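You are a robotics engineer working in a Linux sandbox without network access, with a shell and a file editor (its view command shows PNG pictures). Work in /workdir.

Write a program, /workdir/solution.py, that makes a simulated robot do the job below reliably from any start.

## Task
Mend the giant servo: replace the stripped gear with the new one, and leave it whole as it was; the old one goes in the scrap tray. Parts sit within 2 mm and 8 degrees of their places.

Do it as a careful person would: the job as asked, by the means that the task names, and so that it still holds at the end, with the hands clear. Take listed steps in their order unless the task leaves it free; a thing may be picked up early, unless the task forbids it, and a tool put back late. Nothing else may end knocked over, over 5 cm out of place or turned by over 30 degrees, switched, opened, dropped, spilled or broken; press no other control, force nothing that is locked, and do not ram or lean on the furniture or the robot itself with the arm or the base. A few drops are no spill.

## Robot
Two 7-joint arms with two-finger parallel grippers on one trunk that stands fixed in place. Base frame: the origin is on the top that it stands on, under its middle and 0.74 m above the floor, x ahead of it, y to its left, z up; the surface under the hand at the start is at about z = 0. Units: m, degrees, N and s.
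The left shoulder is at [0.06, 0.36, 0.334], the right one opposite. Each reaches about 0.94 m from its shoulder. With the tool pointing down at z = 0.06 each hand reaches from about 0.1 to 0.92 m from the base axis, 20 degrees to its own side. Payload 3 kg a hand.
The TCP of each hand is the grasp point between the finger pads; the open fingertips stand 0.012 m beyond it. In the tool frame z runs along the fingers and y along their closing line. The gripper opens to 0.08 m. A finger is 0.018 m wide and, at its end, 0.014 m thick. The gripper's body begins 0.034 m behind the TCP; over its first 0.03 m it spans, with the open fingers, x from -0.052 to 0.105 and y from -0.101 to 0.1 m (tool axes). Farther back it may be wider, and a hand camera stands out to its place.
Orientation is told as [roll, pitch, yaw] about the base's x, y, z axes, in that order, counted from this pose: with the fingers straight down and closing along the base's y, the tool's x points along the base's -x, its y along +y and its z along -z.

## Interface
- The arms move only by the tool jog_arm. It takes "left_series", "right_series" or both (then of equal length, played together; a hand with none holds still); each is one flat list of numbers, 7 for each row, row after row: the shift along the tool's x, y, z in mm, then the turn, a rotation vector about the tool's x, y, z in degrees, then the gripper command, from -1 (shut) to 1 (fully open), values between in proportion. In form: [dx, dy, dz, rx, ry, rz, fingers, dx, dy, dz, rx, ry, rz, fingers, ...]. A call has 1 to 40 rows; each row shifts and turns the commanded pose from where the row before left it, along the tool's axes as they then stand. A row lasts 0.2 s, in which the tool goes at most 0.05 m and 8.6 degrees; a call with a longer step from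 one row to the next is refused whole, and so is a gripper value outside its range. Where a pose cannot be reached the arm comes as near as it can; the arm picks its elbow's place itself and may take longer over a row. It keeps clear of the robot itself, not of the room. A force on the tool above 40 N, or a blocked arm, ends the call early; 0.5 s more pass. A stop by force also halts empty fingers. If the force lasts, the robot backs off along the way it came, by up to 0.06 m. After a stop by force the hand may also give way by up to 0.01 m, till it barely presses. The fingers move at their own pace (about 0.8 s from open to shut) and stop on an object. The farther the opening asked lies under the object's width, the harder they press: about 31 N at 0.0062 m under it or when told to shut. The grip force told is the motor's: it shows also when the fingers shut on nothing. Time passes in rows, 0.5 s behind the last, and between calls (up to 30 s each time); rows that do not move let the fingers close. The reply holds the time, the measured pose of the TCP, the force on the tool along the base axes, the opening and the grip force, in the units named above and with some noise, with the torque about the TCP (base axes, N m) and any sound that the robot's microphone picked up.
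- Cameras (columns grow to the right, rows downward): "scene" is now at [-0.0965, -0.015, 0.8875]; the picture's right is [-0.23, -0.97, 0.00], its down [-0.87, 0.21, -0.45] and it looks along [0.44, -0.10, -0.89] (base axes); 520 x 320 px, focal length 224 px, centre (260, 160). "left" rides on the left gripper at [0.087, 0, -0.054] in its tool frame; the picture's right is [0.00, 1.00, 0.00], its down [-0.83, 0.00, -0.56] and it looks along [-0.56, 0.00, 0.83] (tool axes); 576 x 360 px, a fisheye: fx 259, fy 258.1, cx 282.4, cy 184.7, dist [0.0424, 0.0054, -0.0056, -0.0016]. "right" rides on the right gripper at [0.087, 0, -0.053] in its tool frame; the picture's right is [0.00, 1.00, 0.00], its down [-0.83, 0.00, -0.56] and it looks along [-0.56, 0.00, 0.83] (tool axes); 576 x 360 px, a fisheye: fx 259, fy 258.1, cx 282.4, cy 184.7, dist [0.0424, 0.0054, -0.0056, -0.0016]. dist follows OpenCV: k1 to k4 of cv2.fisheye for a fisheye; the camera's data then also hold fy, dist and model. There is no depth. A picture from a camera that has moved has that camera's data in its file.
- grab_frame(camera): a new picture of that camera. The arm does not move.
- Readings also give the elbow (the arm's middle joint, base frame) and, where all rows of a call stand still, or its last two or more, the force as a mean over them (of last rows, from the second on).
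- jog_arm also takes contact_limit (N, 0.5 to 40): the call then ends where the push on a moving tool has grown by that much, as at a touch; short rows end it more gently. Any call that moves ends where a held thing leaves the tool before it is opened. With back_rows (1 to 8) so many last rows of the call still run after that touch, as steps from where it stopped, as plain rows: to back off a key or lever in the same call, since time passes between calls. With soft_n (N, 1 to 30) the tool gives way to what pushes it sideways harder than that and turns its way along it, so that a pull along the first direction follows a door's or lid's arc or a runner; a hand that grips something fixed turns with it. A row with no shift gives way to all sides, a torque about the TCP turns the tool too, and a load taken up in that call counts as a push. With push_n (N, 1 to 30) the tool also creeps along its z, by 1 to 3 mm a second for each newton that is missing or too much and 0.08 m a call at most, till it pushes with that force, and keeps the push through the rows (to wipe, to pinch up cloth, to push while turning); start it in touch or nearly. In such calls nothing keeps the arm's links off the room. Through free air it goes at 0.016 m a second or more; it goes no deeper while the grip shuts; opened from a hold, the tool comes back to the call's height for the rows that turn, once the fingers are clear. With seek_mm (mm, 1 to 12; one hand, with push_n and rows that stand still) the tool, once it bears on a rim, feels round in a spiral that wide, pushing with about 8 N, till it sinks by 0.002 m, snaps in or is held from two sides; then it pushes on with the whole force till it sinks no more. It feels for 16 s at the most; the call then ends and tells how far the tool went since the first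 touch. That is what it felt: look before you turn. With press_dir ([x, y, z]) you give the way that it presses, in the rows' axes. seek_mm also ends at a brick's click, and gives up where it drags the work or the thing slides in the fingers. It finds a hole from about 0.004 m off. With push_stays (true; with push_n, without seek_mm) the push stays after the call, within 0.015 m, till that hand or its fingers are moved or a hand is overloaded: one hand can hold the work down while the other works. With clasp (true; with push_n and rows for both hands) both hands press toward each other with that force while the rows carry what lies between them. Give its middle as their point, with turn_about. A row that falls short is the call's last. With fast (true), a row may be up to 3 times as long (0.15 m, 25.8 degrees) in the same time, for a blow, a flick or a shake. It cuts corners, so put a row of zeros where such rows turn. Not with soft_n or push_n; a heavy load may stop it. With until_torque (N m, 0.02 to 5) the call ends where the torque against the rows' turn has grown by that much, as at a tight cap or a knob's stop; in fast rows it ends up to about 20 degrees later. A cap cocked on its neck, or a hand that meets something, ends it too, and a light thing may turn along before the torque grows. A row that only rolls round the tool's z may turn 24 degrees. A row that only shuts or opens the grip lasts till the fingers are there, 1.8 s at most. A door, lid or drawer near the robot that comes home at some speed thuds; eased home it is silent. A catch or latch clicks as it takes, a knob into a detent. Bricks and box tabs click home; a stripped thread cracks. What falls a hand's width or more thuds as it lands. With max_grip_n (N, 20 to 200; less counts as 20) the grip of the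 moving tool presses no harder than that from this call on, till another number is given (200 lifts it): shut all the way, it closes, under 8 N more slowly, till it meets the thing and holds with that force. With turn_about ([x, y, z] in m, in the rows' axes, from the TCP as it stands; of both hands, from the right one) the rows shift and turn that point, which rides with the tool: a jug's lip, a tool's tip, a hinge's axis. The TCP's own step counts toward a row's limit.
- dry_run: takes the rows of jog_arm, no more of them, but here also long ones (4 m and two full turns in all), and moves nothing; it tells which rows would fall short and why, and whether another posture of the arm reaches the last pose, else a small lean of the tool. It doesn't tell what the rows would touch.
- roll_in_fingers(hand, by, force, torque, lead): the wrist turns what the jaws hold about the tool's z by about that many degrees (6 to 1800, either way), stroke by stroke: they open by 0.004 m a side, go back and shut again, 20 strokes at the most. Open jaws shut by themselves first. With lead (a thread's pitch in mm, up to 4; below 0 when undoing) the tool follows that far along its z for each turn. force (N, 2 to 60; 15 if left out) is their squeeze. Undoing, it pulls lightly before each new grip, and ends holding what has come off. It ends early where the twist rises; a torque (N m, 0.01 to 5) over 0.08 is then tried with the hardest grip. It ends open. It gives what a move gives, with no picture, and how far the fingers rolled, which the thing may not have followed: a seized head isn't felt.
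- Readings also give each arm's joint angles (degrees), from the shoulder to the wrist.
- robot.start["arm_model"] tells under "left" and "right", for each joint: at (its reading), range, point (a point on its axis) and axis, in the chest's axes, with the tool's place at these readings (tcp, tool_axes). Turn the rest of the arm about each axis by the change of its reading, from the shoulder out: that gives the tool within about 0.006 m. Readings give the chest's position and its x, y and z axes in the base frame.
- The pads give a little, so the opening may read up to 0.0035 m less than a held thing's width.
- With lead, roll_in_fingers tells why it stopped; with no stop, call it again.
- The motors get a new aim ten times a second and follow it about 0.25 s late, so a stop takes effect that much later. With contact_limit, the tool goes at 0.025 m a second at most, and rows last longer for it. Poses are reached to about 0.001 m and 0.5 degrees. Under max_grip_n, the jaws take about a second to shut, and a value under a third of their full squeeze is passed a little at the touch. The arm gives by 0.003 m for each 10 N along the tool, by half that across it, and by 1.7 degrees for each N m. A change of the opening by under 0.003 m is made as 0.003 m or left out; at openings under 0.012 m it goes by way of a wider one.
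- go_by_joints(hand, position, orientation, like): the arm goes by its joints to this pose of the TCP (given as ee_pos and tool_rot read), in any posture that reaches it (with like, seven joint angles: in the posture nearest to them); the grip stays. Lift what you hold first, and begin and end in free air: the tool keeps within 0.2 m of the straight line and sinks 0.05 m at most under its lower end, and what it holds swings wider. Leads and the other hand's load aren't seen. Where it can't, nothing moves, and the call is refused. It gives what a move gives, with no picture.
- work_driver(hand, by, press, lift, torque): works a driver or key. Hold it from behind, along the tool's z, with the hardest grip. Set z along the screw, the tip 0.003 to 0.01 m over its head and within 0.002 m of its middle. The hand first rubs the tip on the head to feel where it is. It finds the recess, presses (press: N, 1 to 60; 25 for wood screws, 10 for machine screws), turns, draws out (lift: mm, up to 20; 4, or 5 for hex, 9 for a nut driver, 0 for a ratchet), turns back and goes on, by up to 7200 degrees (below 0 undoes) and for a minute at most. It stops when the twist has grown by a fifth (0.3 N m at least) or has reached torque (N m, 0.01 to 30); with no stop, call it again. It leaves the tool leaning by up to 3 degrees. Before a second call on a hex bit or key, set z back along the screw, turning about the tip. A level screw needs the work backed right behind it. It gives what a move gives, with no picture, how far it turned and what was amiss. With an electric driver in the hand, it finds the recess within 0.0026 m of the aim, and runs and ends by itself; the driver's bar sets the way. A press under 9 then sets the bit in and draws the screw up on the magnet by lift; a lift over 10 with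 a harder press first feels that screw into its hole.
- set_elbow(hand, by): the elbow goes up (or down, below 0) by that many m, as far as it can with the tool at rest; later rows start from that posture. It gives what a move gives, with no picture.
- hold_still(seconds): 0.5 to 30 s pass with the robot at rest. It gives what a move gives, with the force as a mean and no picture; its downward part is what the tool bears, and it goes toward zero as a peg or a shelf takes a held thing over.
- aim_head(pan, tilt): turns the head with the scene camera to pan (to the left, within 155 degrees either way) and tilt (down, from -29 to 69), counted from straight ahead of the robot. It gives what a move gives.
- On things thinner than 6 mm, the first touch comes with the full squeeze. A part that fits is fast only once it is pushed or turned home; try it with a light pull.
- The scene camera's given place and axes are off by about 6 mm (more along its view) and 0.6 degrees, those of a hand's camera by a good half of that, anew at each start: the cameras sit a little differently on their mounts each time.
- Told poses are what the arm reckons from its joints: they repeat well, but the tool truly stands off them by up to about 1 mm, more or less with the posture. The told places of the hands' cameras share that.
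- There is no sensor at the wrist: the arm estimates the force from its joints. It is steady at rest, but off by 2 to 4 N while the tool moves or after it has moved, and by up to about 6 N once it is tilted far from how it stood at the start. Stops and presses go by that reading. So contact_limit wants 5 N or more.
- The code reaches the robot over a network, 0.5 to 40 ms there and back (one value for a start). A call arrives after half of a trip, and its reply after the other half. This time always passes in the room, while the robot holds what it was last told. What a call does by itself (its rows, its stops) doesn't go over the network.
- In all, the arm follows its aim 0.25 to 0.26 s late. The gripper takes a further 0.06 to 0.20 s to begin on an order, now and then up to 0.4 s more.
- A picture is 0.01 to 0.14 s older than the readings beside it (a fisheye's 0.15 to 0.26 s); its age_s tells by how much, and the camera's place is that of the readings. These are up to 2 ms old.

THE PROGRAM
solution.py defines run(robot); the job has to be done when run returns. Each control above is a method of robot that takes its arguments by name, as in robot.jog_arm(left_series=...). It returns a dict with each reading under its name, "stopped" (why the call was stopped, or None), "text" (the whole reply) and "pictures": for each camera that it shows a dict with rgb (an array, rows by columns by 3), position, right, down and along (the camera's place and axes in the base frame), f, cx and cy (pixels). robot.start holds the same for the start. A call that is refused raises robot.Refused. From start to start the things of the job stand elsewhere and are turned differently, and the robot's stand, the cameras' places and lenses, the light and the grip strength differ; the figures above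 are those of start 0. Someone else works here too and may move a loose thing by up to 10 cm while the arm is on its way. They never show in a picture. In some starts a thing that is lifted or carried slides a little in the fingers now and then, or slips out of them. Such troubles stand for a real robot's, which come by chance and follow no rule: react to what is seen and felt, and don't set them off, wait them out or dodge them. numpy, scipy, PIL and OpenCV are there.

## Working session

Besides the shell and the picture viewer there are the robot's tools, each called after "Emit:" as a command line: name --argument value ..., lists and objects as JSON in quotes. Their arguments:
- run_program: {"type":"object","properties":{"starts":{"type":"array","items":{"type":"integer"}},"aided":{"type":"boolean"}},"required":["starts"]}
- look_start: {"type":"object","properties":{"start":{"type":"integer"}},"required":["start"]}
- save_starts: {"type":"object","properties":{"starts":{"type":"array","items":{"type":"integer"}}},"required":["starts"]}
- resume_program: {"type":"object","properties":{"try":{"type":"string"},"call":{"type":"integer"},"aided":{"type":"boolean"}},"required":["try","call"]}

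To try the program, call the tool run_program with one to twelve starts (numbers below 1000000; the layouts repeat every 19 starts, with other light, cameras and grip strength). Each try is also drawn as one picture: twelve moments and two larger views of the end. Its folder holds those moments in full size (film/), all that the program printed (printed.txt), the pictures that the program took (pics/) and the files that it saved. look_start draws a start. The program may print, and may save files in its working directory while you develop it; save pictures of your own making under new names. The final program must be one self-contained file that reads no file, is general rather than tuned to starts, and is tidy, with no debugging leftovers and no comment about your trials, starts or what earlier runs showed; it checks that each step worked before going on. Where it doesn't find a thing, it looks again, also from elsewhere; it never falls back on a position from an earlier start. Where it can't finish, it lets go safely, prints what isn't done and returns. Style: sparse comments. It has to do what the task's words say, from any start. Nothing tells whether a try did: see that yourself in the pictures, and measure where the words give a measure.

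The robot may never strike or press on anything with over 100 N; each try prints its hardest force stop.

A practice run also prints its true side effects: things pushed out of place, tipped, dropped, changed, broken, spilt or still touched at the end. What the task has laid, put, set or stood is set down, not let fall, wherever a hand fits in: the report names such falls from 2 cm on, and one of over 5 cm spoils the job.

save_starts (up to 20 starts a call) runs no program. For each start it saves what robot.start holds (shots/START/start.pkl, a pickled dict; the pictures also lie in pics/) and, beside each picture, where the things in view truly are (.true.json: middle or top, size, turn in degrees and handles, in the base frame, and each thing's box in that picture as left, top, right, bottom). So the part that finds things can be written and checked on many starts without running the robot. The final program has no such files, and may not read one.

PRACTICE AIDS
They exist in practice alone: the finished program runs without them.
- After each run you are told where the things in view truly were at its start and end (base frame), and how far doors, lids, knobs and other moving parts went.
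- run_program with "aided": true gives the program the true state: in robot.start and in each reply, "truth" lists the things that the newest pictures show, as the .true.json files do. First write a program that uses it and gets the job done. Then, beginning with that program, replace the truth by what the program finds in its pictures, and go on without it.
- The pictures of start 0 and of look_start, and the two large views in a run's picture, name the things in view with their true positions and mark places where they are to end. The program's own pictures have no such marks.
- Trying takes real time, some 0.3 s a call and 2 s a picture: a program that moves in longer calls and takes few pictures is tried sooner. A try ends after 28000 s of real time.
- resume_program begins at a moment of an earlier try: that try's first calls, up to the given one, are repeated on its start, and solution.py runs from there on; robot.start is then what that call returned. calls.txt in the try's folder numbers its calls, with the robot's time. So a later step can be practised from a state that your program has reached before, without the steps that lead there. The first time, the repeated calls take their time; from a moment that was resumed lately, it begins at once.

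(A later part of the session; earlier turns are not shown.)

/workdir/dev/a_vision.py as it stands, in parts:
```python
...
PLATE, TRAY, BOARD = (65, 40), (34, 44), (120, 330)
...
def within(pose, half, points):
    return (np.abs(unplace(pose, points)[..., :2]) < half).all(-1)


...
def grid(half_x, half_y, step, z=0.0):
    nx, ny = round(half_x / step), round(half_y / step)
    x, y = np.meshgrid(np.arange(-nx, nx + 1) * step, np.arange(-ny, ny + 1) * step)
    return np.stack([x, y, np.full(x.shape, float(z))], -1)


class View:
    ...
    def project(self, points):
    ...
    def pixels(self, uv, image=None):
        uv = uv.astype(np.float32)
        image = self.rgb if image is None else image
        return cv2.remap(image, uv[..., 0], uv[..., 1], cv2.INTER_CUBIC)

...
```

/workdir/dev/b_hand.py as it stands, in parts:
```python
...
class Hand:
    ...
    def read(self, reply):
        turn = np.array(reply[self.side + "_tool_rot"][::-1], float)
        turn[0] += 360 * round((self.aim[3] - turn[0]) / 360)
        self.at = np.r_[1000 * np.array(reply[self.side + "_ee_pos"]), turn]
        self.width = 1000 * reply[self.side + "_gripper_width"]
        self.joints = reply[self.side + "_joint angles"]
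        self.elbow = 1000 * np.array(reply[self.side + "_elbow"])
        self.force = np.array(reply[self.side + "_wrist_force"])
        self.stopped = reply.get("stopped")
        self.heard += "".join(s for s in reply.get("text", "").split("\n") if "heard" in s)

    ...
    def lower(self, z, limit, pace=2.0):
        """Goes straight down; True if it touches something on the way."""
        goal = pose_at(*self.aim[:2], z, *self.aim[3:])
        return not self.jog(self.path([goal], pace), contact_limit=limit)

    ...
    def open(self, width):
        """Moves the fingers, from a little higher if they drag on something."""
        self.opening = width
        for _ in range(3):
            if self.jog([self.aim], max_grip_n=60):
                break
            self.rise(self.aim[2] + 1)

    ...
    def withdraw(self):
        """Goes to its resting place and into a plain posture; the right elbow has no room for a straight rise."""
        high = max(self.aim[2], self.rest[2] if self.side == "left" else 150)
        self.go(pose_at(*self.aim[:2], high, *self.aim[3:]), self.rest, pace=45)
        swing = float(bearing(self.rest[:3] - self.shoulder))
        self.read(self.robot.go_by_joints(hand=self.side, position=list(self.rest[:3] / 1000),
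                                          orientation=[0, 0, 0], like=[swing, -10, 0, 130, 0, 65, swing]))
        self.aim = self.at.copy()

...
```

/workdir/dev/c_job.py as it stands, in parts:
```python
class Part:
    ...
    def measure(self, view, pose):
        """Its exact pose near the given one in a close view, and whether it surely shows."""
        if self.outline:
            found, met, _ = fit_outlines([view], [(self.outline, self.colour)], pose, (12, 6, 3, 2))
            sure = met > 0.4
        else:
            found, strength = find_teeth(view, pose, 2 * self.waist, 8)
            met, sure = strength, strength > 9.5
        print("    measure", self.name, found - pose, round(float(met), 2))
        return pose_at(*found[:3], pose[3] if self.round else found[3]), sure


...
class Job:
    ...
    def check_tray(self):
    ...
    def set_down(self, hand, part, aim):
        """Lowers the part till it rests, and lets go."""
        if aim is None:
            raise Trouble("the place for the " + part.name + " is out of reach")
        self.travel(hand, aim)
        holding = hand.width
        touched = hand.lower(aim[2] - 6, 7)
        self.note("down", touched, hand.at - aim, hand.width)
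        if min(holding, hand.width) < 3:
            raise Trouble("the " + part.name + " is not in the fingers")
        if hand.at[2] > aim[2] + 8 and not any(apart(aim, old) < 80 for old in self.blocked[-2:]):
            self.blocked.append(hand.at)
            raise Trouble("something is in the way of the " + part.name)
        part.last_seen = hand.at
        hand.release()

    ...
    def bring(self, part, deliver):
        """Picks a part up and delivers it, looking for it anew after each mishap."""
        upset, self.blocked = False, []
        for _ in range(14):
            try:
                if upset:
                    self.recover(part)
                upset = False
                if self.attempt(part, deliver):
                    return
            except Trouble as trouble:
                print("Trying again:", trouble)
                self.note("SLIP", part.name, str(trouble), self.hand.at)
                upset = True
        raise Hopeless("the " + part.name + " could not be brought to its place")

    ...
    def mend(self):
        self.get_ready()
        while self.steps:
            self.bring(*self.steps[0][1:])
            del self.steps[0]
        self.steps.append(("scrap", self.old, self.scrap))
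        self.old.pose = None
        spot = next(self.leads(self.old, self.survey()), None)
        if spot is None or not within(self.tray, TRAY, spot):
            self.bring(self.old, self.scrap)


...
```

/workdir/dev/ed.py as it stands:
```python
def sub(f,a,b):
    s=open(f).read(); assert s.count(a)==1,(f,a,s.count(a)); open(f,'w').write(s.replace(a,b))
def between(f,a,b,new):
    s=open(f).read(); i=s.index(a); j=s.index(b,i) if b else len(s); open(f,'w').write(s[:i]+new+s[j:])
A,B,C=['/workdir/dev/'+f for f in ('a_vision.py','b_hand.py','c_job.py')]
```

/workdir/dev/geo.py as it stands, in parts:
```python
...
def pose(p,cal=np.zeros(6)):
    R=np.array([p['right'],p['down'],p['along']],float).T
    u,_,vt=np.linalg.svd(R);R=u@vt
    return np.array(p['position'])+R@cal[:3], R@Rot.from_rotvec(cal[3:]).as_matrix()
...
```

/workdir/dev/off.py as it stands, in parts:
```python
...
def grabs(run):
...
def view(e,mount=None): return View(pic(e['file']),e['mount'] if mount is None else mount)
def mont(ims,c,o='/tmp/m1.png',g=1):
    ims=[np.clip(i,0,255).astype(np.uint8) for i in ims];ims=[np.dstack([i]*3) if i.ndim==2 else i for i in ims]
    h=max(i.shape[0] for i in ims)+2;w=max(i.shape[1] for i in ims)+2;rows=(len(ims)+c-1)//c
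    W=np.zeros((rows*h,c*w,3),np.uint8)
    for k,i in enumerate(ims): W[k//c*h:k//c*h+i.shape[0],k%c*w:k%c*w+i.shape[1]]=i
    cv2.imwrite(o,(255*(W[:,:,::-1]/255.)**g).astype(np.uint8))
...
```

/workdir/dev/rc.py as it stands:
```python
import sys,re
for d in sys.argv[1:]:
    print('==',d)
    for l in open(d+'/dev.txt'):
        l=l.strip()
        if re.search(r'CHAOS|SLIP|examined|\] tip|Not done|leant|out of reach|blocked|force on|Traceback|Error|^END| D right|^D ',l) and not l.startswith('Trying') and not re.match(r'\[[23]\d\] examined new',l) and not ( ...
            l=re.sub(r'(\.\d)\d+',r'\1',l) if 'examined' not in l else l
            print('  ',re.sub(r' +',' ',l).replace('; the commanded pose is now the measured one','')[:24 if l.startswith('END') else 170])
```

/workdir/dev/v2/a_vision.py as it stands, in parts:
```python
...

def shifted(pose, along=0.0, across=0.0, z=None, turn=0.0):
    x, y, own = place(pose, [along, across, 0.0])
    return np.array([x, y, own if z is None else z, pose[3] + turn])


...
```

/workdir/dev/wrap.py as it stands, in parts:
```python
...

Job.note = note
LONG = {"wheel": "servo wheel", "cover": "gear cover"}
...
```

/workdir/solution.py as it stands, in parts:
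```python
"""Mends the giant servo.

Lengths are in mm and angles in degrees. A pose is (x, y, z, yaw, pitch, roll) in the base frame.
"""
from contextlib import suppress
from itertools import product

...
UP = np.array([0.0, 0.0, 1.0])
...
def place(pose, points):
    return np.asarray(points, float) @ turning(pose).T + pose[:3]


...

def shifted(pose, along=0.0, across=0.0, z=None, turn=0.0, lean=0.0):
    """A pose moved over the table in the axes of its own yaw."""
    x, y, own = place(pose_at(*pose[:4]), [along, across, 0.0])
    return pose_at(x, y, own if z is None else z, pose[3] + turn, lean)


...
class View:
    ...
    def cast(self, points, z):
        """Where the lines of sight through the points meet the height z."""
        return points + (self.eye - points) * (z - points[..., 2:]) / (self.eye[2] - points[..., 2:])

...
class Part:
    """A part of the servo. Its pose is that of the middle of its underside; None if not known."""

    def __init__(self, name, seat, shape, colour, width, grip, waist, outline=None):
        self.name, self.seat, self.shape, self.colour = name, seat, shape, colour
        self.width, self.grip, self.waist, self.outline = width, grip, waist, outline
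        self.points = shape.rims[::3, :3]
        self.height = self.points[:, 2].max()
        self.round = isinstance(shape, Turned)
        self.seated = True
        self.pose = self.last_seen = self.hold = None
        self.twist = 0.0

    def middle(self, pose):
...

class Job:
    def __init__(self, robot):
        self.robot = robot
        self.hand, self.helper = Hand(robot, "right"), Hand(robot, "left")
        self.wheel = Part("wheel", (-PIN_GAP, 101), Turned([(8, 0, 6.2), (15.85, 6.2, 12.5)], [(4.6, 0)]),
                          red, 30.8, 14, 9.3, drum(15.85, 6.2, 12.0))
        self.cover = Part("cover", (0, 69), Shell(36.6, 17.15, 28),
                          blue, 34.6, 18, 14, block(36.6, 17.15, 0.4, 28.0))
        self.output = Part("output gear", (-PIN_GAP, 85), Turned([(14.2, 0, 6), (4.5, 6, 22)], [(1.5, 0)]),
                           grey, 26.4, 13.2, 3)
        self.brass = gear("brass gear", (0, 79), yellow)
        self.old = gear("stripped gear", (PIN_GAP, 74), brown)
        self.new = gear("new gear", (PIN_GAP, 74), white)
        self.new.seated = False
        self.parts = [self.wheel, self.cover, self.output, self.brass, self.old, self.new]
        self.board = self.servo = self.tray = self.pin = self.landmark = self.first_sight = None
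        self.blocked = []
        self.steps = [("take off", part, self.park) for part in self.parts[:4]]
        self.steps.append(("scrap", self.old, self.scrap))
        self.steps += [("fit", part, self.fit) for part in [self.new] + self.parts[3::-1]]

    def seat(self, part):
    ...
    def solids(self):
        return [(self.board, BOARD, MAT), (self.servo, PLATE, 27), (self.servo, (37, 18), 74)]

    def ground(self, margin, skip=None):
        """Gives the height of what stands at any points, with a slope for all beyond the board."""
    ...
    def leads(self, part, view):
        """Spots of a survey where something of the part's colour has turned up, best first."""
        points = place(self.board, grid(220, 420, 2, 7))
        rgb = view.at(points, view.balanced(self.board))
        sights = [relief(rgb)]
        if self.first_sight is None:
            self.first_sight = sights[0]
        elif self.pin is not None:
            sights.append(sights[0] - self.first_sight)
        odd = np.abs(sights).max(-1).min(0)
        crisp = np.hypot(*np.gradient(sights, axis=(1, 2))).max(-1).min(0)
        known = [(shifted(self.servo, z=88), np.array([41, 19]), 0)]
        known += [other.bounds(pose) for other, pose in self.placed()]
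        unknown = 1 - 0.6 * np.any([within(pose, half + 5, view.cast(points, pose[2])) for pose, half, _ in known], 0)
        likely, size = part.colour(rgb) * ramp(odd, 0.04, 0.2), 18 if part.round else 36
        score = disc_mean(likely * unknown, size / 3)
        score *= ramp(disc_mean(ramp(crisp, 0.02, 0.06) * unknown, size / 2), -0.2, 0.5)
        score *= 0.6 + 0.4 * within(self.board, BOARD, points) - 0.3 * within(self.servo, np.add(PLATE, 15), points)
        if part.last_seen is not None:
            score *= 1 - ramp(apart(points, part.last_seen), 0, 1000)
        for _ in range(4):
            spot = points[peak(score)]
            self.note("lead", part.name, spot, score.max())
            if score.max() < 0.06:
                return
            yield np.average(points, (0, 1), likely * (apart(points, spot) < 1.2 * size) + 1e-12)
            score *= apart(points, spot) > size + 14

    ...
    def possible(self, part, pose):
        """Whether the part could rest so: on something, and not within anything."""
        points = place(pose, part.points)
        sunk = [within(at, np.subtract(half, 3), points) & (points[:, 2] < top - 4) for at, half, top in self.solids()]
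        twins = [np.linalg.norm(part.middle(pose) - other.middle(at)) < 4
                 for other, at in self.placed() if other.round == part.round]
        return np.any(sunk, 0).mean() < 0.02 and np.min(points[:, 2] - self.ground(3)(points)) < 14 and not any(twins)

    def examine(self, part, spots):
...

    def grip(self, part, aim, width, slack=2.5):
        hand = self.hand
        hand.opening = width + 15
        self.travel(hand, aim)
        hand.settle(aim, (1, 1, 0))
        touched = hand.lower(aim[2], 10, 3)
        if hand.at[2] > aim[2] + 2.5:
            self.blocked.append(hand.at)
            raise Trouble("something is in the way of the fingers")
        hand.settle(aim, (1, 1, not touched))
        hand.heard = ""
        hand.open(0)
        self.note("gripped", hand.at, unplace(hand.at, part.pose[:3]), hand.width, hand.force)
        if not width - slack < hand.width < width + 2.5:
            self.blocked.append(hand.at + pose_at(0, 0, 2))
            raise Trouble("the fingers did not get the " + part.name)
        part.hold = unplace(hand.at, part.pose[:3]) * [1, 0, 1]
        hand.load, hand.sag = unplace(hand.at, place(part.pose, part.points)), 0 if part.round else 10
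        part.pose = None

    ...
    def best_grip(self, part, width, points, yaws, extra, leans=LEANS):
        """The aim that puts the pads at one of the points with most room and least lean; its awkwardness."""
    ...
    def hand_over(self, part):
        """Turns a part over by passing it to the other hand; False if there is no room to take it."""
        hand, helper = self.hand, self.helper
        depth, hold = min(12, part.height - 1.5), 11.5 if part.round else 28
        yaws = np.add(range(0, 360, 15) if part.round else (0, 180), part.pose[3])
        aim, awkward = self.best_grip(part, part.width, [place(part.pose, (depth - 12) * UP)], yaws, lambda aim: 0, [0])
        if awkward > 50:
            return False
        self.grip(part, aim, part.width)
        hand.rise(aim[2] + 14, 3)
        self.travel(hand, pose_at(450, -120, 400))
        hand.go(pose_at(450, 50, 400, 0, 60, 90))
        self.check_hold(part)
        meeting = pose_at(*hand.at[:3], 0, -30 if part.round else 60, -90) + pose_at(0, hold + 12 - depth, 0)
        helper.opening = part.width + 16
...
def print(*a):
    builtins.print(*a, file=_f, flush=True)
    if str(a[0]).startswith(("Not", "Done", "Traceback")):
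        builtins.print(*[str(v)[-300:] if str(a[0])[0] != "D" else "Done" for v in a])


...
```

Emit:
run_program --starts '[40,41,42,43,44,45,46,47,48,49,50,51]' --aided true

```text
start 40: the program ran to its end; ended at 332 s after 230 calls; force stops 0; side effects: none; picture: runs/034_start40/film.png
truly, at the start (base frame, m): new gear middle [0.255, -0.04, 0.03], turned -90.0 degrees; gear cover middle [0.275, 0.11, 0.083], turned -90.0 degrees; servo wheel middle [0.275, 0.091, 0.107], turned -90.0 degrees; scrap tray top [0.355, -0.14, 0.019], turned -90.0 degrees; giant servo leaflet middle [0.573, -0.008, 0.133], turned -92.0 degrees; scrap tray middle [0.355, -0.14, 0.026], turned -90.0 degrees; club t-shirt middle [0.444, -0.365, 0.035], its own corners (two of the hem, then the upper outer ends) [[0.363, -0.36, 0.002], [0.439, -0.342, 0.001], [0.46, -0.463, 0.001], [0.383, -0.292, 0.003]], the middle of its top edge [0.536, -0.418, 0.002], 17% lying open
truly, at the end (base frame, m): gear cover middle [0.275, 0.11, 0.083], turned -90.0 degrees; servo wheel middle [0.276, 0.091, 0.107], turned -90.0 degrees; stripped gear middle [0.353, -0.14, 0.024], turned -180.0 degrees; scrap tray top [0.355, -0.14, 0.019], turned -90.0 degrees; giant servo middle [0.275, 0.11, 0.054], turned -90.0 degrees; servo board middle [0.315, 0.11, 0.015], turned -90.0 degrees; giant servo leaflet middle [0.573, -0.008, 0.133], turned -92.0 degrees; scrap tray middle [0.355, -0.14, 0.026], turned -90.0 degrees; spares box leaflet middle [0.914, 0.67, 0.273], turned -90.0 degrees
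Done

start 41: the program ran to its end; ended at 371 s after 245 calls; force stops 0; side effects: none; picture: runs/034_start41/film.png
truly, at the start (base frame, m): new gear middle [0.205, -0.09, 0.03], turned -90.0 degrees; gear cover middle [0.225, 0.06, 0.083], turned -90.0 degrees; servo wheel middle [0.225, 0.041, 0.107], turned -90.0 degrees; scrap tray top [0.305, -0.19, 0.019], turned -90.0 degrees; club t-shirt middle [0.394, -0.415, 0.035], its own corners (two of the hem, then the upper outer ends) [[0.313, -0.411, 0.002], [0.389, -0.392, 0.001], [0.41, -0.513, 0.001], [0.333, -0.342, 0.003]], the middle of its top edge [0.485, -0.468, 0.002], 17% lying open; carbon arm middle [0.608, -0.635, 0.213], turned -176.0 degrees; giant servo leaflet middle [0.54, 0.023, 0.133], turned -87.0 degrees; drone prop middle [0.74, -0.664, 0.214], turned -179.0 degrees; scrap tray middle [0.305, -0.19, 0.026], turned -90.0 degrees
truly, at the end (base frame, m): new gear middle [0.225, 0.079, 0.079], turned -90.0 degrees; gear cover middle [0.225, 0.06, 0.083], turned -90.0 degrees; servo wheel middle [0.225, 0.041, 0.107], turned -90.0 degrees; stripped gear middle [0.305, -0.19, 0.024], turned 180.0 degrees; scrap tray top [0.305, -0.19, 0.019], turned -90.0 degrees; giant servo middle [0.225, 0.06, 0.054], turned -90.0 degrees; giant servo leaflet middle [0.54, 0.023, 0.133], turned -87.0 degrees; servo board middle [0.265, 0.06, 0.015], turned -90.0 degrees; spares box leaflet middle [0.864, 0.62, 0.273], turned -90.0 degrees; scrap tray middle [0.305, -0.19, 0.026], turned -90.0 degrees
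Done

start 42: the program ran to its end; ended at 389 s after 290 calls; force stops 0; side effects: none; picture: runs/034_start42/film.png
truly, at the start (base frame, m): new gear middle [0.255, -0.04, 0.03], turned -90.0 degrees; gear cover middle [0.275, 0.11, 0.083], turned -90.0 degrees; servo wheel middle [0.275, 0.091, 0.107], turned -90.0 degrees; scrap tray top [0.355, -0.14, 0.019], turned -90.0 degrees; giant servo leaflet middle [0.596, 0.143, 0.133], turned -91.0 degrees; scrap tray middle [0.355, -0.14, 0.026], turned -90.0 degrees; club t-shirt middle [0.444, -0.365, 0.035], its own corners (two of the hem, then the upper outer ends) [[0.363, -0.361, 0.002], [0.439, -0.342, 0.001], [0.46, -0.463, 0.001], [0.383, -0.292, 0.003]], the middle of its top edge [0.535, -0.418, 0.002], 17% lying open
truly, at the end (base frame, m): gear cover middle [0.275, 0.11, 0.083], turned -90.0 degrees; servo wheel middle [0.275, 0.091, 0.107], turned 165.0 degrees; stripped gear middle [0.351, -0.142, 0.024], turned 180.0 degrees; scrap tray top [0.355, -0.14, 0.019], turned -90.0 degrees; giant servo middle [0.275, 0.11, 0.054], turned -90.0 degrees; servo board middle [0.315, 0.11, 0.015], turned -90.0 degrees; giant servo leaflet middle [0.596, 0.143, 0.133], turned -91.0 degrees; scrap tray middle [0.355, -0.14, 0.026], turned -90.0 degrees; spares box leaflet middle [0.914, 0.67, 0.273], turned -90.0 degrees
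Done

start 43: the program ran to its end; ended at 305 s after 221 calls; force stops 0; side effects: none; picture: runs/034_start43/film.png
truly, at the start (base frame, m): gear cover middle [0.275, 0.11, 0.083], turned -90.0 degrees; servo wheel middle [0.275, 0.091, 0.107], turned -90.0 degrees; scrap tray top [0.355, -0.14, 0.019], turned -90.0 degrees; giant servo leaflet middle [0.57, 0.045, 0.133], turned -89.0 degrees; scrap tray middle [0.355, -0.14, 0.026], turned -90.0 degrees; club t-shirt middle [0.444, -0.365, 0.035], its own corners (two of the hem, then the upper outer ends) [[0.363, -0.36, 0.002], [0.439, -0.342, 0.001], [0.46, -0.463, 0.001], [0.383, -0.292, 0.003]], the middle of its top edge [0.536, -0.418, 0.002], 17% lying open; servo board middle [0.315, 0.11, 0.015], turned -90.0 degrees; giant servo middle [0.275, 0.11, 0.054], turned -90.0 degrees
truly, at the end (base frame, m): gear cover middle [0.275, 0.11, 0.083], turned -90.0 degrees; servo wheel middle [0.275, 0.091, 0.107], turned -90.0 degrees; stripped gear middle [0.352, -0.141, 0.024], turned 180.0 degrees; scrap tray top [0.355, -0.14, 0.019], turned -90.0 degrees; giant servo middle [0.275, 0.11, 0.054], turned -90.0 degrees; servo board middle [0.315, 0.11, 0.015], turned -90.0 degrees; giant servo leaflet middle [0.57, 0.045, 0.133], turned -89.0 degrees; scrap tray middle [0.355, -0.14, 0.026], turned -90.0 degrees; spares box leaflet middle [0.914, 0.67, 0.273], turned -90.0 degrees
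Done

start 44: the program ran to its end; ended at 609 s after 365 calls; force stops 0; side effects: none; picture: runs/034_start44/film.png
truly, at the start (base frame, m): new gear middle [0.255, -0.04, 0.03], turned -90.0 degrees; gear cover middle [0.275, 0.11, 0.083], turned -90.0 degrees; servo wheel middle [0.275, 0.091, 0.107], turned -90.0 degrees; scrap tray top [0.355, -0.14, 0.019], turned -90.0 degrees; giant servo leaflet middle [0.575, 0.085, 0.133], turned -83.0 degrees; scrap tray middle [0.355, -0.14, 0.026], turned -90.0 degrees; giant servo middle [0.275, 0.11, 0.054], turned -90.0 degrees; servo board middle [0.315, 0.11, 0.015], turned -90.0 degrees; club t-shirt middle [0.444, -0.365, 0.035], its own corners (two of the hem, then the upper outer ends) [[0.363, -0.361, 0.002], [0.439, -0.342, 0.001], [0.46, -0.463, 0.001], [0.383, -0.292, 0.003]], the middle of its top edge [0.535, -0.418, 0.002], 17% lying open
truly, at the end (base frame, m): new gear middle [0.275, 0.128, 0.079], turned -90.0 degrees; gear cover middle [0.275, 0.11, 0.083], turned -90.0 degrees; servo wheel middle [0.274, 0.091, 0.107], turned -90.0 degrees; stripped gear middle [0.353, -0.141, 0.024], turned -179.0 degrees; scrap tray top [0.355, -0.14, 0.019], turned -90.0 degrees; giant servo middle [0.275, 0.11, 0.054], turned -90.0 degrees; servo board middle [0.315, 0.11, 0.015], turned -90.0 degrees; giant servo leaflet middle [0.575, 0.085, 0.133], turned -83.0 degrees; scrap tray middle [0.355, -0.14, 0.026], turned -90.0 degrees; spares box leaflet middle [0.914, 0.67, 0.273], turned -90.0 degrees
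Done

start 45: the program ran to its end; ended at 322 s after 232 calls; force stops 0; side effects: none; picture: runs/034_start45/film.png
truly, at the start (base frame, m): new gear middle [0.255, -0.04, 0.03], turned -90.0 degrees; gear cover middle [0.275, 0.11, 0.083], turned -90.0 degrees; servo wheel middle [0.275, 0.091, 0.107], turned -90.0 degrees; scrap tray top [0.355, -0.14, 0.019], turned -90.0 degrees; giant servo leaflet middle [0.565, 0.125, 0.133], turned -94.0 degrees; scrap tray middle [0.355, -0.14, 0.026], turned -90.0 degrees; club t-shirt middle [0.444, -0.365, 0.035], its own corners (two of the hem, then the upper outer ends) [[0.363, -0.361, 0.002], [0.439, -0.342, 0.001], [0.46, -0.463, 0.001], [0.383, -0.292, 0.003]], the middle of its top edge [0.535, -0.418, 0.002], 17% lying open; giant servo middle [0.275, 0.11, 0.054], turned -90.0 degrees; servo board middle [0.315, 0.11, 0.015], turned -90.0 degrees
truly, at the end (base frame, m): new gear middle [0.275, 0.129, 0.079], turned -90.0 degrees; gear cover middle [0.275, 0.11, 0.083], turned -91.0 degrees; servo wheel middle [0.275, 0.09, 0.107], turned -91.0 degrees; stripped gear middle [0.352, -0.142, 0.024], turned -180.0 degrees; scrap tray top [0.355, -0.14, 0.019], turned -90.0 degrees; giant servo middle [0.275, 0.11, 0.054], turned -90.0 degrees; servo board middle [0.315, 0.11, 0.015], turned -90.0 degrees; giant servo leaflet middle [0.565, 0.125, 0.133], turned -94.0 degrees; scrap tray middle [0.355, -0.14, 0.026], turned -90.0 degrees; spares box leaflet middle [0.914, 0.67, 0.273], turned -90.0 degrees
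Done

start 46: the program ran to its end; ended at 400 s after 279 calls; force stops 0; side effects: none; picture: runs/034_start46/film.png
truly, at the start (base frame, m): new gear middle [0.255, -0.04, 0.03], turned -90.0 degrees; gear cover middle [0.275, 0.11, 0.083], turned -90.0 degrees; servo wheel middle [0.275, 0.091, 0.107], turned -90.0 degrees; scrap tray top [0.355, -0.14, 0.019], turned -90.0 degrees; giant servo leaflet middle [0.581, 0.144, 0.133], turned -98.0 degrees; servo board middle [0.315, 0.11, 0.015], turned -90.0 degrees; giant servo middle [0.275, 0.11, 0.054], turned -90.0 degrees; scrap tray middle [0.355, -0.14, 0.026], turned -90.0 degrees
truly, at the end (base frame, m): new gear middle [0.276, 0.129, 0.079], turned -89.0 degrees; gear cover middle [0.276, 0.11, 0.083], turned -90.0 degrees; servo wheel middle [0.276, 0.091, 0.107], turned -90.0 degrees; stripped gear middle [0.353, -0.14, 0.024], turned -172.0 degrees; scrap tray top [0.355, -0.14, 0.019], turned -90.0 degrees; giant servo middle [0.276, 0.11, 0.054], turned -90.0 degrees; servo board middle [0.315, 0.11, 0.015], turned -90.0 degrees; giant servo leaflet middle [0.581, 0.144, 0.133], turned -98.0 degrees; scrap tray middle [0.355, -0.14, 0.026], turned -90.0 degrees; spares box leaflet middle [0.914, 0.67, 0.273], turned -90.0 degrees
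Done

start 47: the program ran to its end; ended at 325 s after 243 calls; force stops 0; side effects: none; picture: runs/034_start47/film.png
truly, at the start (base frame, m): new gear middle [0.255, -0.04, 0.03], turned -90.0 degrees; gear cover middle [0.275, 0.11, 0.083], turned -90.0 degrees; servo wheel middle [0.275, 0.091, 0.107], turned -90.0 degrees; scrap tray top [0.355, -0.14, 0.019], turned -90.0 degrees; giant servo leaflet middle [0.585, 0.213, 0.133], turned -82.0 degrees
truly, at the end (base frame, m): new gear middle [0.274, 0.129, 0.079], turned -90.0 degrees; gear cover middle [0.275, 0.11, 0.083], turned -90.0 degrees; servo wheel middle [0.275, 0.09, 0.107], turned -90.0 degrees; stripped gear middle [0.354, -0.141, 0.024], turned -179.0 degrees; scrap tray top [0.355, -0.14, 0.019], turned -90.0 degrees; giant servo middle [0.275, 0.11, 0.054], turned -90.0 degrees; servo board middle [0.315, 0.11, 0.015], turned -90.0 degrees; scrap tray middle [0.355, -0.14, 0.026], turned -90.0 degrees; giant servo leaflet middle [0.585, 0.213, 0.133], turned -82.0 degrees; spares box leaflet middle [0.914, 0.67, 0.273], turned -90.0 degrees
Done

start 48: the program ran to its end; ended at 393 s after 286 calls; force stops 0; side effects: none; picture: runs/034_start48/film.png
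truly, at the start (base frame, m): new gear middle [0.255, -0.04, 0.03], turned -90.0 degrees; gear cover middle [0.275, 0.11, 0.083], turned -90.0 degrees; servo wheel middle [0.275, 0.091, 0.107], turned -90.0 degrees; scrap tray top [0.355, -0.14, 0.019], turned -90.0 degrees; giant servo leaflet middle [0.58, 0.191, 0.133], turned -82.0 degrees; scrap tray middle [0.355, -0.14, 0.026], turned -90.0 degrees; club t-shirt middle [0.444, -0.365, 0.035], its own corners (two of the hem, then the upper outer ends) [[0.363, -0.36, 0.002], [0.439, -0.342, 0.001], [0.46, -0.463, 0.001], [0.383, -0.292, 0.003]], the middle of its top edge [0.536, -0.418, 0.002], 17% lying open; servo board middle [0.315, 0.11, 0.015], turned -90.0 degrees; giant servo middle [0.275, 0.11, 0.054], turned -90.0 degrees
truly, at the end (base frame, m): new gear middle [0.275, 0.129, 0.079], turned -161.0 degrees; gear cover middle [0.275, 0.11, 0.083], turned -90.0 degrees; servo wheel middle [0.274, 0.091, 0.107], turned -110.0 degrees; stripped gear middle [0.355, -0.138, 0.024], turned -180.0 degrees; scrap tray top [0.355, -0.14, 0.019], turned -90.0 degrees; giant servo middle [0.275, 0.11, 0.054], turned -90.0 degrees; servo board middle [0.315, 0.11, 0.015], turned -90.0 degrees; scrap tray middle [0.355, -0.14, 0.026], turned -90.0 degrees; giant servo leaflet middle [0.58, 0.191, 0.133], turned -82.0 degrees; spares box leaflet middle [0.914, 0.67, 0.273], turned -90.0 degrees
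Done

start 49: the program ran to its end; ended at 413 s after 272 calls; force stops 0; side effects: none; picture: runs/034_start49/film.png
truly, at the start (base frame, m): new gear middle [0.255, -0.04, 0.03], turned -90.0 degrees; gear cover middle [0.275, 0.11, 0.083], turned -90.0 degrees; servo wheel middle [0.275, 0.091, 0.107], turned -90.0 degrees; scrap tray top [0.355, -0.14, 0.019], turned -90.0 degrees; giant servo leaflet middle [0.591, 0.094, 0.133], turned -90.0 degrees; club t-shirt middle [0.444, -0.365, 0.035], its own corners (two of the hem, then the upper outer ends) [[0.363, -0.36, 0.002], [0.439, -0.342, 0.001], [0.46, -0.463, 0.001], [0.383, -0.292, 0.003]], the middle of its top edge [0.536, -0.418, 0.002], 17% lying open; scrap tray middle [0.355, -0.14, 0.026], turned -90.0 degrees; giant servo middle [0.275, 0.11, 0.054], turned -90.0 degrees; servo board middle [0.315, 0.11, 0.015], turned -90.0 degrees
truly, at the end (base frame, m): new gear middle [0.275, 0.129, 0.079], turned -90.0 degrees; gear cover middle [0.275, 0.11, 0.083], turned -90.0 degrees; servo wheel middle [0.275, 0.091, 0.107], turned -90.0 degrees; stripped gear middle [0.355, -0.14, 0.024], turned 161.0 degrees; scrap tray top [0.355, -0.14, 0.019], turned -90.0 degrees; giant servo middle [0.275, 0.11, 0.054], turned -90.0 degrees; servo board middle [0.315, 0.11, 0.015], turned -90.0 degrees; giant servo leaflet middle [0.591, 0.094, 0.133], turned -90.0 degrees; scrap tray middle [0.355, -0.14, 0.026], turned -90.0 degrees; spares box leaflet middle [0.914, 0.67, 0.273], turned -90.0 degrees
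Done

start 50: the program ran to its end; ended at 334 s after 225 calls; force stops 0; side effects: none; picture: runs/034_start50/film.png
truly, at the start (base frame, m): new gear middle [0.255, -0.04, 0.03], turned -90.0 degrees; output gear middle [0.275, 0.091, 0.096], turned -90.0 degrees; gear cover middle [0.275, 0.11, 0.083], turned -90.0 degrees; servo wheel middle [0.275, 0.091, 0.107], turned -90.0 degrees; scrap tray top [0.355, -0.14, 0.019], turned -90.0 degrees; giant servo leaflet middle [0.609, 0.185, 0.133], turned -90.0 degrees; scrap tray middle [0.355, -0.14, 0.026], turned -90.0 degrees; club t-shirt middle [0.444, -0.365, 0.035], its own corners (two of the hem, then the upper outer ends) [[0.363, -0.36, 0.002], [0.439, -0.342, 0.001], [0.46, -0.463, 0.001], [0.383, -0.292, 0.003]], the middle of its top edge [0.536, -0.418, 0.002], 17% lying open; servo board middle [0.315, 0.11, 0.015], turned -90.0 degrees; giant servo middle [0.275, 0.11, 0.054], turned -90.0 degrees
truly, at the end (base frame, m): new gear middle [0.275, 0.129, 0.079], turned -90.0 degrees; output gear middle [0.275, 0.091, 0.096], turned -134.0 degrees; gear cover middle [0.275, 0.11, 0.083], turned -90.0 degrees; servo wheel middle [0.275, 0.091, 0.107], turned -90.0 degrees; stripped gear middle [0.352, -0.141, 0.024], turned -180.0 degrees; scrap tray top [0.355, -0.14, 0.019], turned -90.0 degrees; giant servo middle [0.275, 0.11, 0.054], turned -90.0 degrees; servo board middle [0.315, 0.11, 0.015], turned -90.0 degrees; scrap tray middle [0.355, -0.14, 0.026], turned -90.0 degrees; giant servo leaflet middle [0.609, 0.185, 0.133], turned -90.0 degrees; spares box leaflet middle [0.914, 0.67, 0.273], turned -90.0 degrees
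Done

start 51: the program ran to its end; ended at 433 s after 314 calls; force stops 0; side effects: none; picture: runs/034_start51/film.png
truly, at the start (base frame, m): new gear middle [0.205, -0.04, 0.03], turned -90.0 degrees; gear cover middle [0.225, 0.11, 0.083], turned -90.0 degrees; servo wheel middle [0.225, 0.091, 0.107], turned -90.0 degrees; scrap tray top [0.305, -0.14, 0.019], turned -90.0 degrees; giant servo leaflet middle [0.529, 0.102, 0.133], turned -90.0 degrees; club t-shirt middle [0.394, -0.365, 0.035], its own corners (two of the hem, then the upper outer ends) [[0.313, -0.36, 0.002], [0.389, -0.342, 0.001], [0.41, -0.463, 0.001], [0.333, -0.292, 0.003]], the middle of its top edge [0.486, -0.418, 0.002], 17% lying open; scrap tray middle [0.305, -0.14, 0.026], turned -90.0 degrees; spares box leaflet middle [0.864, 0.67, 0.273], turned -90.0 degrees
truly, at the end (base frame, m): gear cover middle [0.225, 0.11, 0.083], turned -90.0 degrees; servo wheel middle [0.225, 0.091, 0.107], turned -90.0 degrees; stripped gear middle [0.304, -0.138, 0.024], turned 180.0 degrees; scrap tray top [0.305, -0.14, 0.019], turned -90.0 degrees; giant servo leaflet middle [0.529, 0.102, 0.133], turned -90.0 degrees; giant servo middle [0.225, 0.11, 0.054], turned -90.0 degrees; servo board middle [0.265, 0.11, 0.015], turned -90.0 degrees; scrap tray middle [0.305, -0.14, 0.026], turned -90.0 degrees; spares box leaflet middle [0.864, 0.67, 0.273], turned -90.0 degrees
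Done
```

```bash
cd /workdir; for s in 41 42 44 46 48 49 51; do echo "== $s"; python3 dev/rc.py runs/034_start$s | cut -c1-170 | head -24; done
```

```text
== 41
== runs/034_start41
   [118] examined stripped gear [ 306.13 -190.14 25.06] 4.76 0.816 0.902 True [ 305. -190. 24. 180. 0.]
   [182] SLIP cover the cover is not where it was [298.9 216.5 65.4 90.6 -0.2 0. ]
   [202] examined cover [290.98 208.85 29.14] 0.214 1.217 0.972 True [290. 208. 29. -90. 0.]
   END t=371 calls=245 {'ne
== 42
== runs/034_start42
   [224] SLIP wheel the wheel is not where it was [343.2 83.5 85. 90.4 -0.1 -0.1]
   [238] examined wheel [353.32 96.85 21.33] 1.122 0.97 1.0 True [354. 97. 22. -91. 0.]
   [253] SLIP wheel stopped in row 5 (right hand): the held thing left the tool [353.9 96.7 132.8 180.8 0.3 -0.2]
   [266] examined wheel [350.81 109.62 21.8 ] 3.6 0.986 1.0 True [ 352. 110. 22. -104. 0.]
   END t=389 calls=290 {'ne
== 44
== runs/034_start44
   [122] examined stripped gear [ 352.36 -141.32 25.25] 3.095 0.806 0.923 True [ 353. -141. 24. -179. 0.]
   [194] SLIP cover stopped in row 6 (right hand): the held thing left the tool [341.1 227.7 148.1 89.2 -0.2 -0.1]
   [207] examined cover [268.53 232.05 30.27] 178.268 0.852 0.928 True [269. 232. 29. -98. 180.]
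   [210] tip [268.4 231.6 30.3 80.9 10. 0. ] 10.0 46.9
   [236] examined cover [310.88 256.48 30.12] 176.758 0.901 0.927 True [312. 256. 29. -90. 180.]
   [248] SLIP cover stopped in row 17 (right hand): the held thing left the tool [387.5 49. 308. 40.2 -0.1 0.1]
   [260] examined cover [373.9 84.72 30.44] 177.976 0.843 0.935 True [ 374. 86. 29. -134. 180.]
   [304] examined cover [342.05 225.77 29.17] 0.392 1.231 0.952 True [342. 226. 29. 89. 0.]
   END t=609 calls=365 {'ne
== 46
== runs/034_start46
   [235] SLIP wheel the wheel does not go on [275.3 92.9 113.6 90.2 -0.1 0.1]
   [254] examined wheel [297.67 4.57 21.98] 1.307 1.019 1.0 True [297. 5. 22. -90. 0.]
   END t=400 calls=279 {'ne
== 48
== runs/034_start48
   [139] SLIP new gear stopped in row 7 (right hand): the held thing left the tool [262.1 18.8 115.7 89.9 0.3 0.1]
   [151] examined new gear [256.05 -19.66 24.46] 23.155 0.81 0.876 True [ 256. -21. 25. -139. 23.]
   [157] tip [ 256.1 -20.9 29.8 -244.6 10. 0. ] -10.3 9.5
   [179] examined new gear [282.64 13.01 20.04] 0.291 0.832 0.919 True [ 283. 12. 20. -161. 0.]
   END t=393 calls=286 {'ne
== 49
== runs/034_start49
   [129] examined stripped gear [ 355.42 -140.53 24.7 ] 4.058 0.762 0.961 True [ 354. -141. 24. 161. 0.]
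   [205] SLIP cover the cover does not go on [277. 108.2 89. 89.3 -0.4 0.1]
   [227] examined cover [349.82 205.09 28.96] 0.374 0.964 0.975 True [349. 205. 29. -90. 0.]
   END t=413 calls=272 {'ne
== 51
== runs/034_start51
   [157] SLIP new gear stopped in row 7 (right hand): the held thing left the tool [211.4 19.2 117.7 90.5 0.4 0.2]
   [173] examined new gear [205.4 -26.62 27.35] 37.628 0.897 0.752 True [ 206. -28. 27. -139. 38.]
   [174] tip [205.2 -28.5 31.9 84.9 10. 0. ] -27.6 61.4
   [202] examined new gear [233.75 -84.51 20.18] 0.167 0.893 0.839 True [ 234. -85. 20. -141. 0.]
   END t=433 calls=314 {'ne
```

```bash
cd /workdir; cat > /tmp/a.py <<'E'
exec(open('/workdir/dev/off.py').read())
ims=[]
for run in ('runs/034_start42','runs/034_start48'):
    G=grabs(run)
    for e in G:
        t=e['truth'].get('servo wheel')
        if t is None: continue
        v=view(e)
        if np.linalg.norm(v.eye-t[:3])<135 and len(ims)<12:
            uv=v.project(np.array(t[:3],float))
            if 50<uv[0]<520 and 50<uv[1]<310:
                ims.append(v.pixels(uv+grid(50,50,0.4)[...,:2]))
mont(ims,4)
E
python3 /tmp/a.py
```

```text
(no output)
```

View /tmp/m1.png

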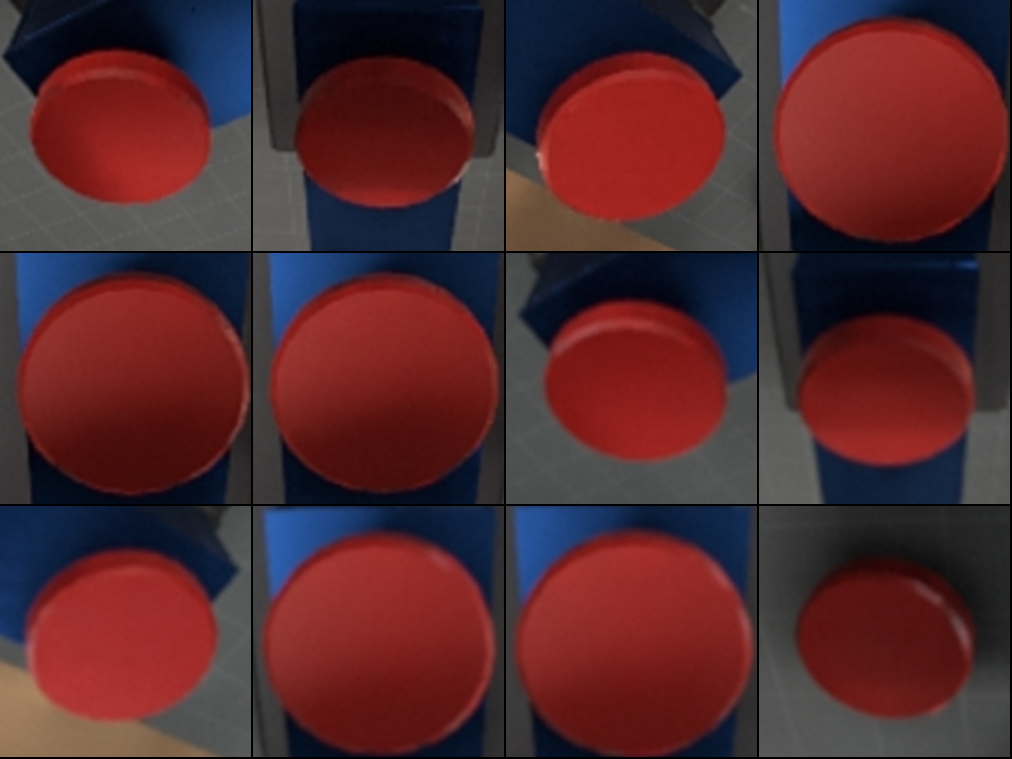

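```bash
cd /workdir/dev; python3 - <<'E'
from ed import *
sub(B,'''        self.read(self.robot.go_by_joints(hand=self.side, position=list(self.rest[:3] / 1000),
                                          orientation=[0, 0, 0], like=[swing, -10, 0, 130, 0, 65, swing]))
''','''        with suppress(self.robot.Refused):
            self.read(self.robot.go_by_joints(hand=self.side, position=list(self.rest[:3] / 1000),
                                              orientation=[0, 0, 0], like=[swing, -10, 0, 130, 0, 65, swing]))
''')
sub(C,'''            except Trouble as trouble:
                print("Trying again:", trouble)''','''            except (Trouble, self.robot.Refused) as trouble:
                print("Trying again:", trouble)''')
sub(C,'''        if spot is None or not within(self.tray, TRAY, spot):
''','''        if spot is None or not within(self.tray, TRAY, spot):
            self.check_tray()
''')
E
cat > fin.py <<'E'
import re
s=''.join(open('/workdir/dev/'+f).read() for f in ('a_vision.py','b_hand.py','c_job.py'))
s=re.sub(r'(?m)^ *self\.note\(.*\n','',s)
def sub(a,b):
    global s
    assert s.count(a)==1,(a,s.count(a)); s=s.replace(a,b)
sub('''        print("    measure", self.name, found - pose, round(float(met), 2))\n''','')
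sub("met, sure = strength, strength > 9.5","sure = strength > 9.5")
sub("touched = hand.lower(aim[2] - 6, 7)","hand.lower(aim[2] - 6, 7)")
sub('''        self.force = np.array(reply[self.side + "_wrist_force"])\n''','')
open('/workdir/solution.py','w').write(s)
E
python3 fin.py; cd ..; python3 -m py_compile solution.py; wc -l solution.py; awk 'length>118{print FILENAME": "FNR": "length}' solution.py; python3 -m pyflakes solution.py 2>&1 | head; grep -n "note\|true(\|truth\|open(\"" solution.py
python3 - <<'E'
import ast,re,collections
src=open('/workdir/solution.py').read()
t=ast.parse(src)
words=collections.Counter(re.findall(r'[A-Za-z_]\w*',src))
for n in ast.walk(t):
    if isinstance(n,(ast.FunctionDef,ast.ClassDef)) and words[n.name]<2: print('unused def',n.name)
    if isinstance(n,ast.FunctionDef):
        st={x.id for x in ast.walk(n) if isinstance(x,ast.Name) and isinstance(x.ctx,ast.Store)}|{a.arg for a in n.args.args}
        ld={x.id for x in ast.walk(n) if isinstance(x,ast.Name) and isinstance(x.ctx,ast.Load)}
        if st-ld-{'_','self'}: print(n.name,st-ld)
at_s={x.attr for x in ast.walk(t) if isinstance(x,ast.Attribute) and isinstance(x.ctx,ast.Store)}
at_l={x.attr for x in ast.walk(t) if isinstance(x,ast.Attribute) and isinstance(x.ctx,ast.Load)}
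print(at_s-at_l)
print(re.findall(r'shifted\([^\n]*lean[^\n]*',src))
E
```

```text
1278 solution.py
solution.py: 896: 119
solution.py: 1107: 120
python3.13: No module named pyflakes
unused def run
edges {'eye'}
set()
['shifted(pose, along=0.0, across=0.0, z=None, turn=0.0, lean=0.0):', 'shifted(self.board, ahead, aside), self.servo[3] + turn, lean)', 'shifted(self.tray, z=19), self.tray[3] + turn, lean)']
```

```bash
cd /workdir/dev; python3 - <<'E'
from ed import *
sub(A,"def shifted(pose, along=0.0, across=0.0, z=None, turn=0.0, lean=0.0):","def shifted(pose, along=0.0, across=0.0, z=None, turn=0.0):")
sub(A,"pose[3] + turn, lean)","pose[3] + turn)")
sub(A,'''"""Mends the giant servo.

Lengths''','''"""Mends the giant servo.

The right hand takes off wheel, cover and gears, scraps the stripped gear and builds the servo up
again on the new one. The left hand only helps to turn over a part that has fallen upside down.

Lengths''')
sub(C,'''class Job:
    def __init__(self, robot):
''','''class Bench:
    """Where things are on the board, and how the hands move over it and look for them."""

    def __init__(self, robot):
''')
sub(C,'''        self.steps = [("take off", part, self.park) for part in self.parts[:4]]
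        self.steps.append(("scrap", self.old, self.scrap))
        self.steps += [("fit", part, self.fit) for part in [self.new] + self.parts[3::-1]]
''','')
sub(C,'''
    def grip(self, part, aim, width, slack=2.5):
''','''

class Job(Bench):
    """Takes the servo apart and builds it up again, checking each step."""

    def __init__(self, robot):
        super().__init__(robot)
        above = [self.wheel, self.cover, self.output, self.brass]
        self.steps = [("take off", part, self.park) for part in above]
        self.steps.append(("scrap", self.old, self.scrap))
        self.steps += [("fit", part, self.fit) for part in [self.new, *reversed(above)]]

    def grip(self, part, aim, width, slack=2.5):
''')
sub(C,'''        unknown = 1 - 0.6 * np.any([within(pose, half + 5, view.cast(points, pose[2])) for pose, half, _ in known], 0)
''','''        covered = [within(pose, half + 5, view.cast(points, pose[2])) for pose, half, _ in known]
        unknown = 1 - 0.6 * np.any(covered, 0)
''')
sub(C,'''        sunk = [within(at, np.subtract(half, 3), points) & (points[:, 2] < top - 4) for at, half, top in self.solids()]
''','''        sunk = [within(at, np.subtract(half, 3), points) & (points[:, 2] < top - 4)
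                for at, half, top in self.solids()]
''')
sub(C,'''        return np.any(sunk, 0).mean() < 0.02 and np.min(points[:, 2] - self.ground(3)(points)) < 14 and not any(twins)
''','''        gap = np.min(points[:, 2] - self.ground(3)(points))
        return gap < 14 and np.any(sunk, 0).mean() < 0.02 and not any(twins)
''')
sub(C,'''        aim, awkward = self.best_grip(part, part.width, [place(part.pose, (depth - 12) * UP)], yaws, lambda aim: 0, [0])
''','''        point = place(part.pose, (depth - 12) * UP)
        aim, awkward = self.best_grip(part, part.width, [point], yaws, lambda aim: 0, [0])
''')
sub(C,'''    """A part of the servo. Its pose is that of the middle of its underside; None if not known."""
''','''    """A part of the servo. Its pose is that of the middle of its underside; None if not known.

    seat is (along the servo, z); grip and waist are the heights of the TCP and of its widest band.
    """
''')
sub(C,'''        self.steps.append(("scrap", self.old, self.scrap))
        self.old.pose = None
''','''        # Last check: the stripped gear is still in the tray.
        self.steps.append(("scrap", self.old, self.scrap))
        self.old.pose = None
''')
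sub('wrap.py','Job.note = note','Bench.note = note')
E
grep -n "Job\.\|Job(" wrap.py; python3 fin.py; cd ..; python3 -m py_compile solution.py; awk 'length>116{print FNR": "length}' solution.py; sed -n '/^class Job/,/def check_hold/p;/def mend/,$p' solution.py
```

```text
73:    job = Job(robot)
93:    Job.search = fake_search
94:Job.true = lambda self, name: np.array(self.robot.known.get(LONG.get(name, name), []), float)
95:_run = globals().get("run") or (lambda robot: Job(robot).mend())
class Job(Bench):
    """Takes the servo apart and builds it up again, checking each step."""

    def __init__(self, robot):
        super().__init__(robot)
        above = [self.wheel, self.cover, self.output, self.brass]
        self.steps = [("take off", part, self.park) for part in above]
        self.steps.append(("scrap", self.old, self.scrap))
        self.steps += [("fit", part, self.fit) for part in [self.new, *reversed(above)]]

    def grip(self, part, aim, width, slack=2.5):
        hand = self.hand
        hand.opening = width + 15
        self.travel(hand, aim)
        hand.settle(aim, (1, 1, 0))
        touched = hand.lower(aim[2], 10, 3)
        if hand.at[2] > aim[2] + 2.5:
            self.blocked.append(hand.at)
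            raise Trouble("something is in the way of the fingers")
        hand.settle(aim, (1, 1, not touched))
        hand.heard = ""
        hand.open(0)
        if not width - slack < hand.width < width + 2.5:
            self.blocked.append(hand.at + pose_at(0, 0, 2))
            raise Trouble("the fingers did not get the " + part.name)
        part.hold = unplace(hand.at, part.pose[:3]) * [1, 0, 1]
        hand.load, hand.sag = unplace(hand.at, place(part.pose, part.points)), 0 if part.round else 10
        part.pose = None

    def check_hold(self, part):
    def mend(self):
        self.get_ready()
        while self.steps:
            self.bring(*self.steps[0][1:])
            del self.steps[0]
        # Last check: the stripped gear is still in the tray.
        self.steps.append(("scrap", self.old, self.scrap))
        self.old.pose = None
        spot = next(self.leads(self.old, self.survey()), None)
        if spot is None or not within(self.tray, TRAY, spot):
            self.check_tray()
            self.bring(self.old, self.scrap)


def run(robot):
    job = Job(robot)
    try:
        job.mend()
        print("Done: the servo is whole with the new gear in it, and the stripped gear is in the tray.")
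    except (Trouble, Hopeless, robot.Refused) as trouble:
        print(f"Not done, as {trouble}:", ", ".join(f"{verb} the {part.name}" for verb, part, _ in job.steps))
        with suppress(Trouble, robot.Refused):
            job.free_hands(job.steps[0][1])
    with suppress(Trouble, robot.Refused):
        job.hand.withdraw()
```

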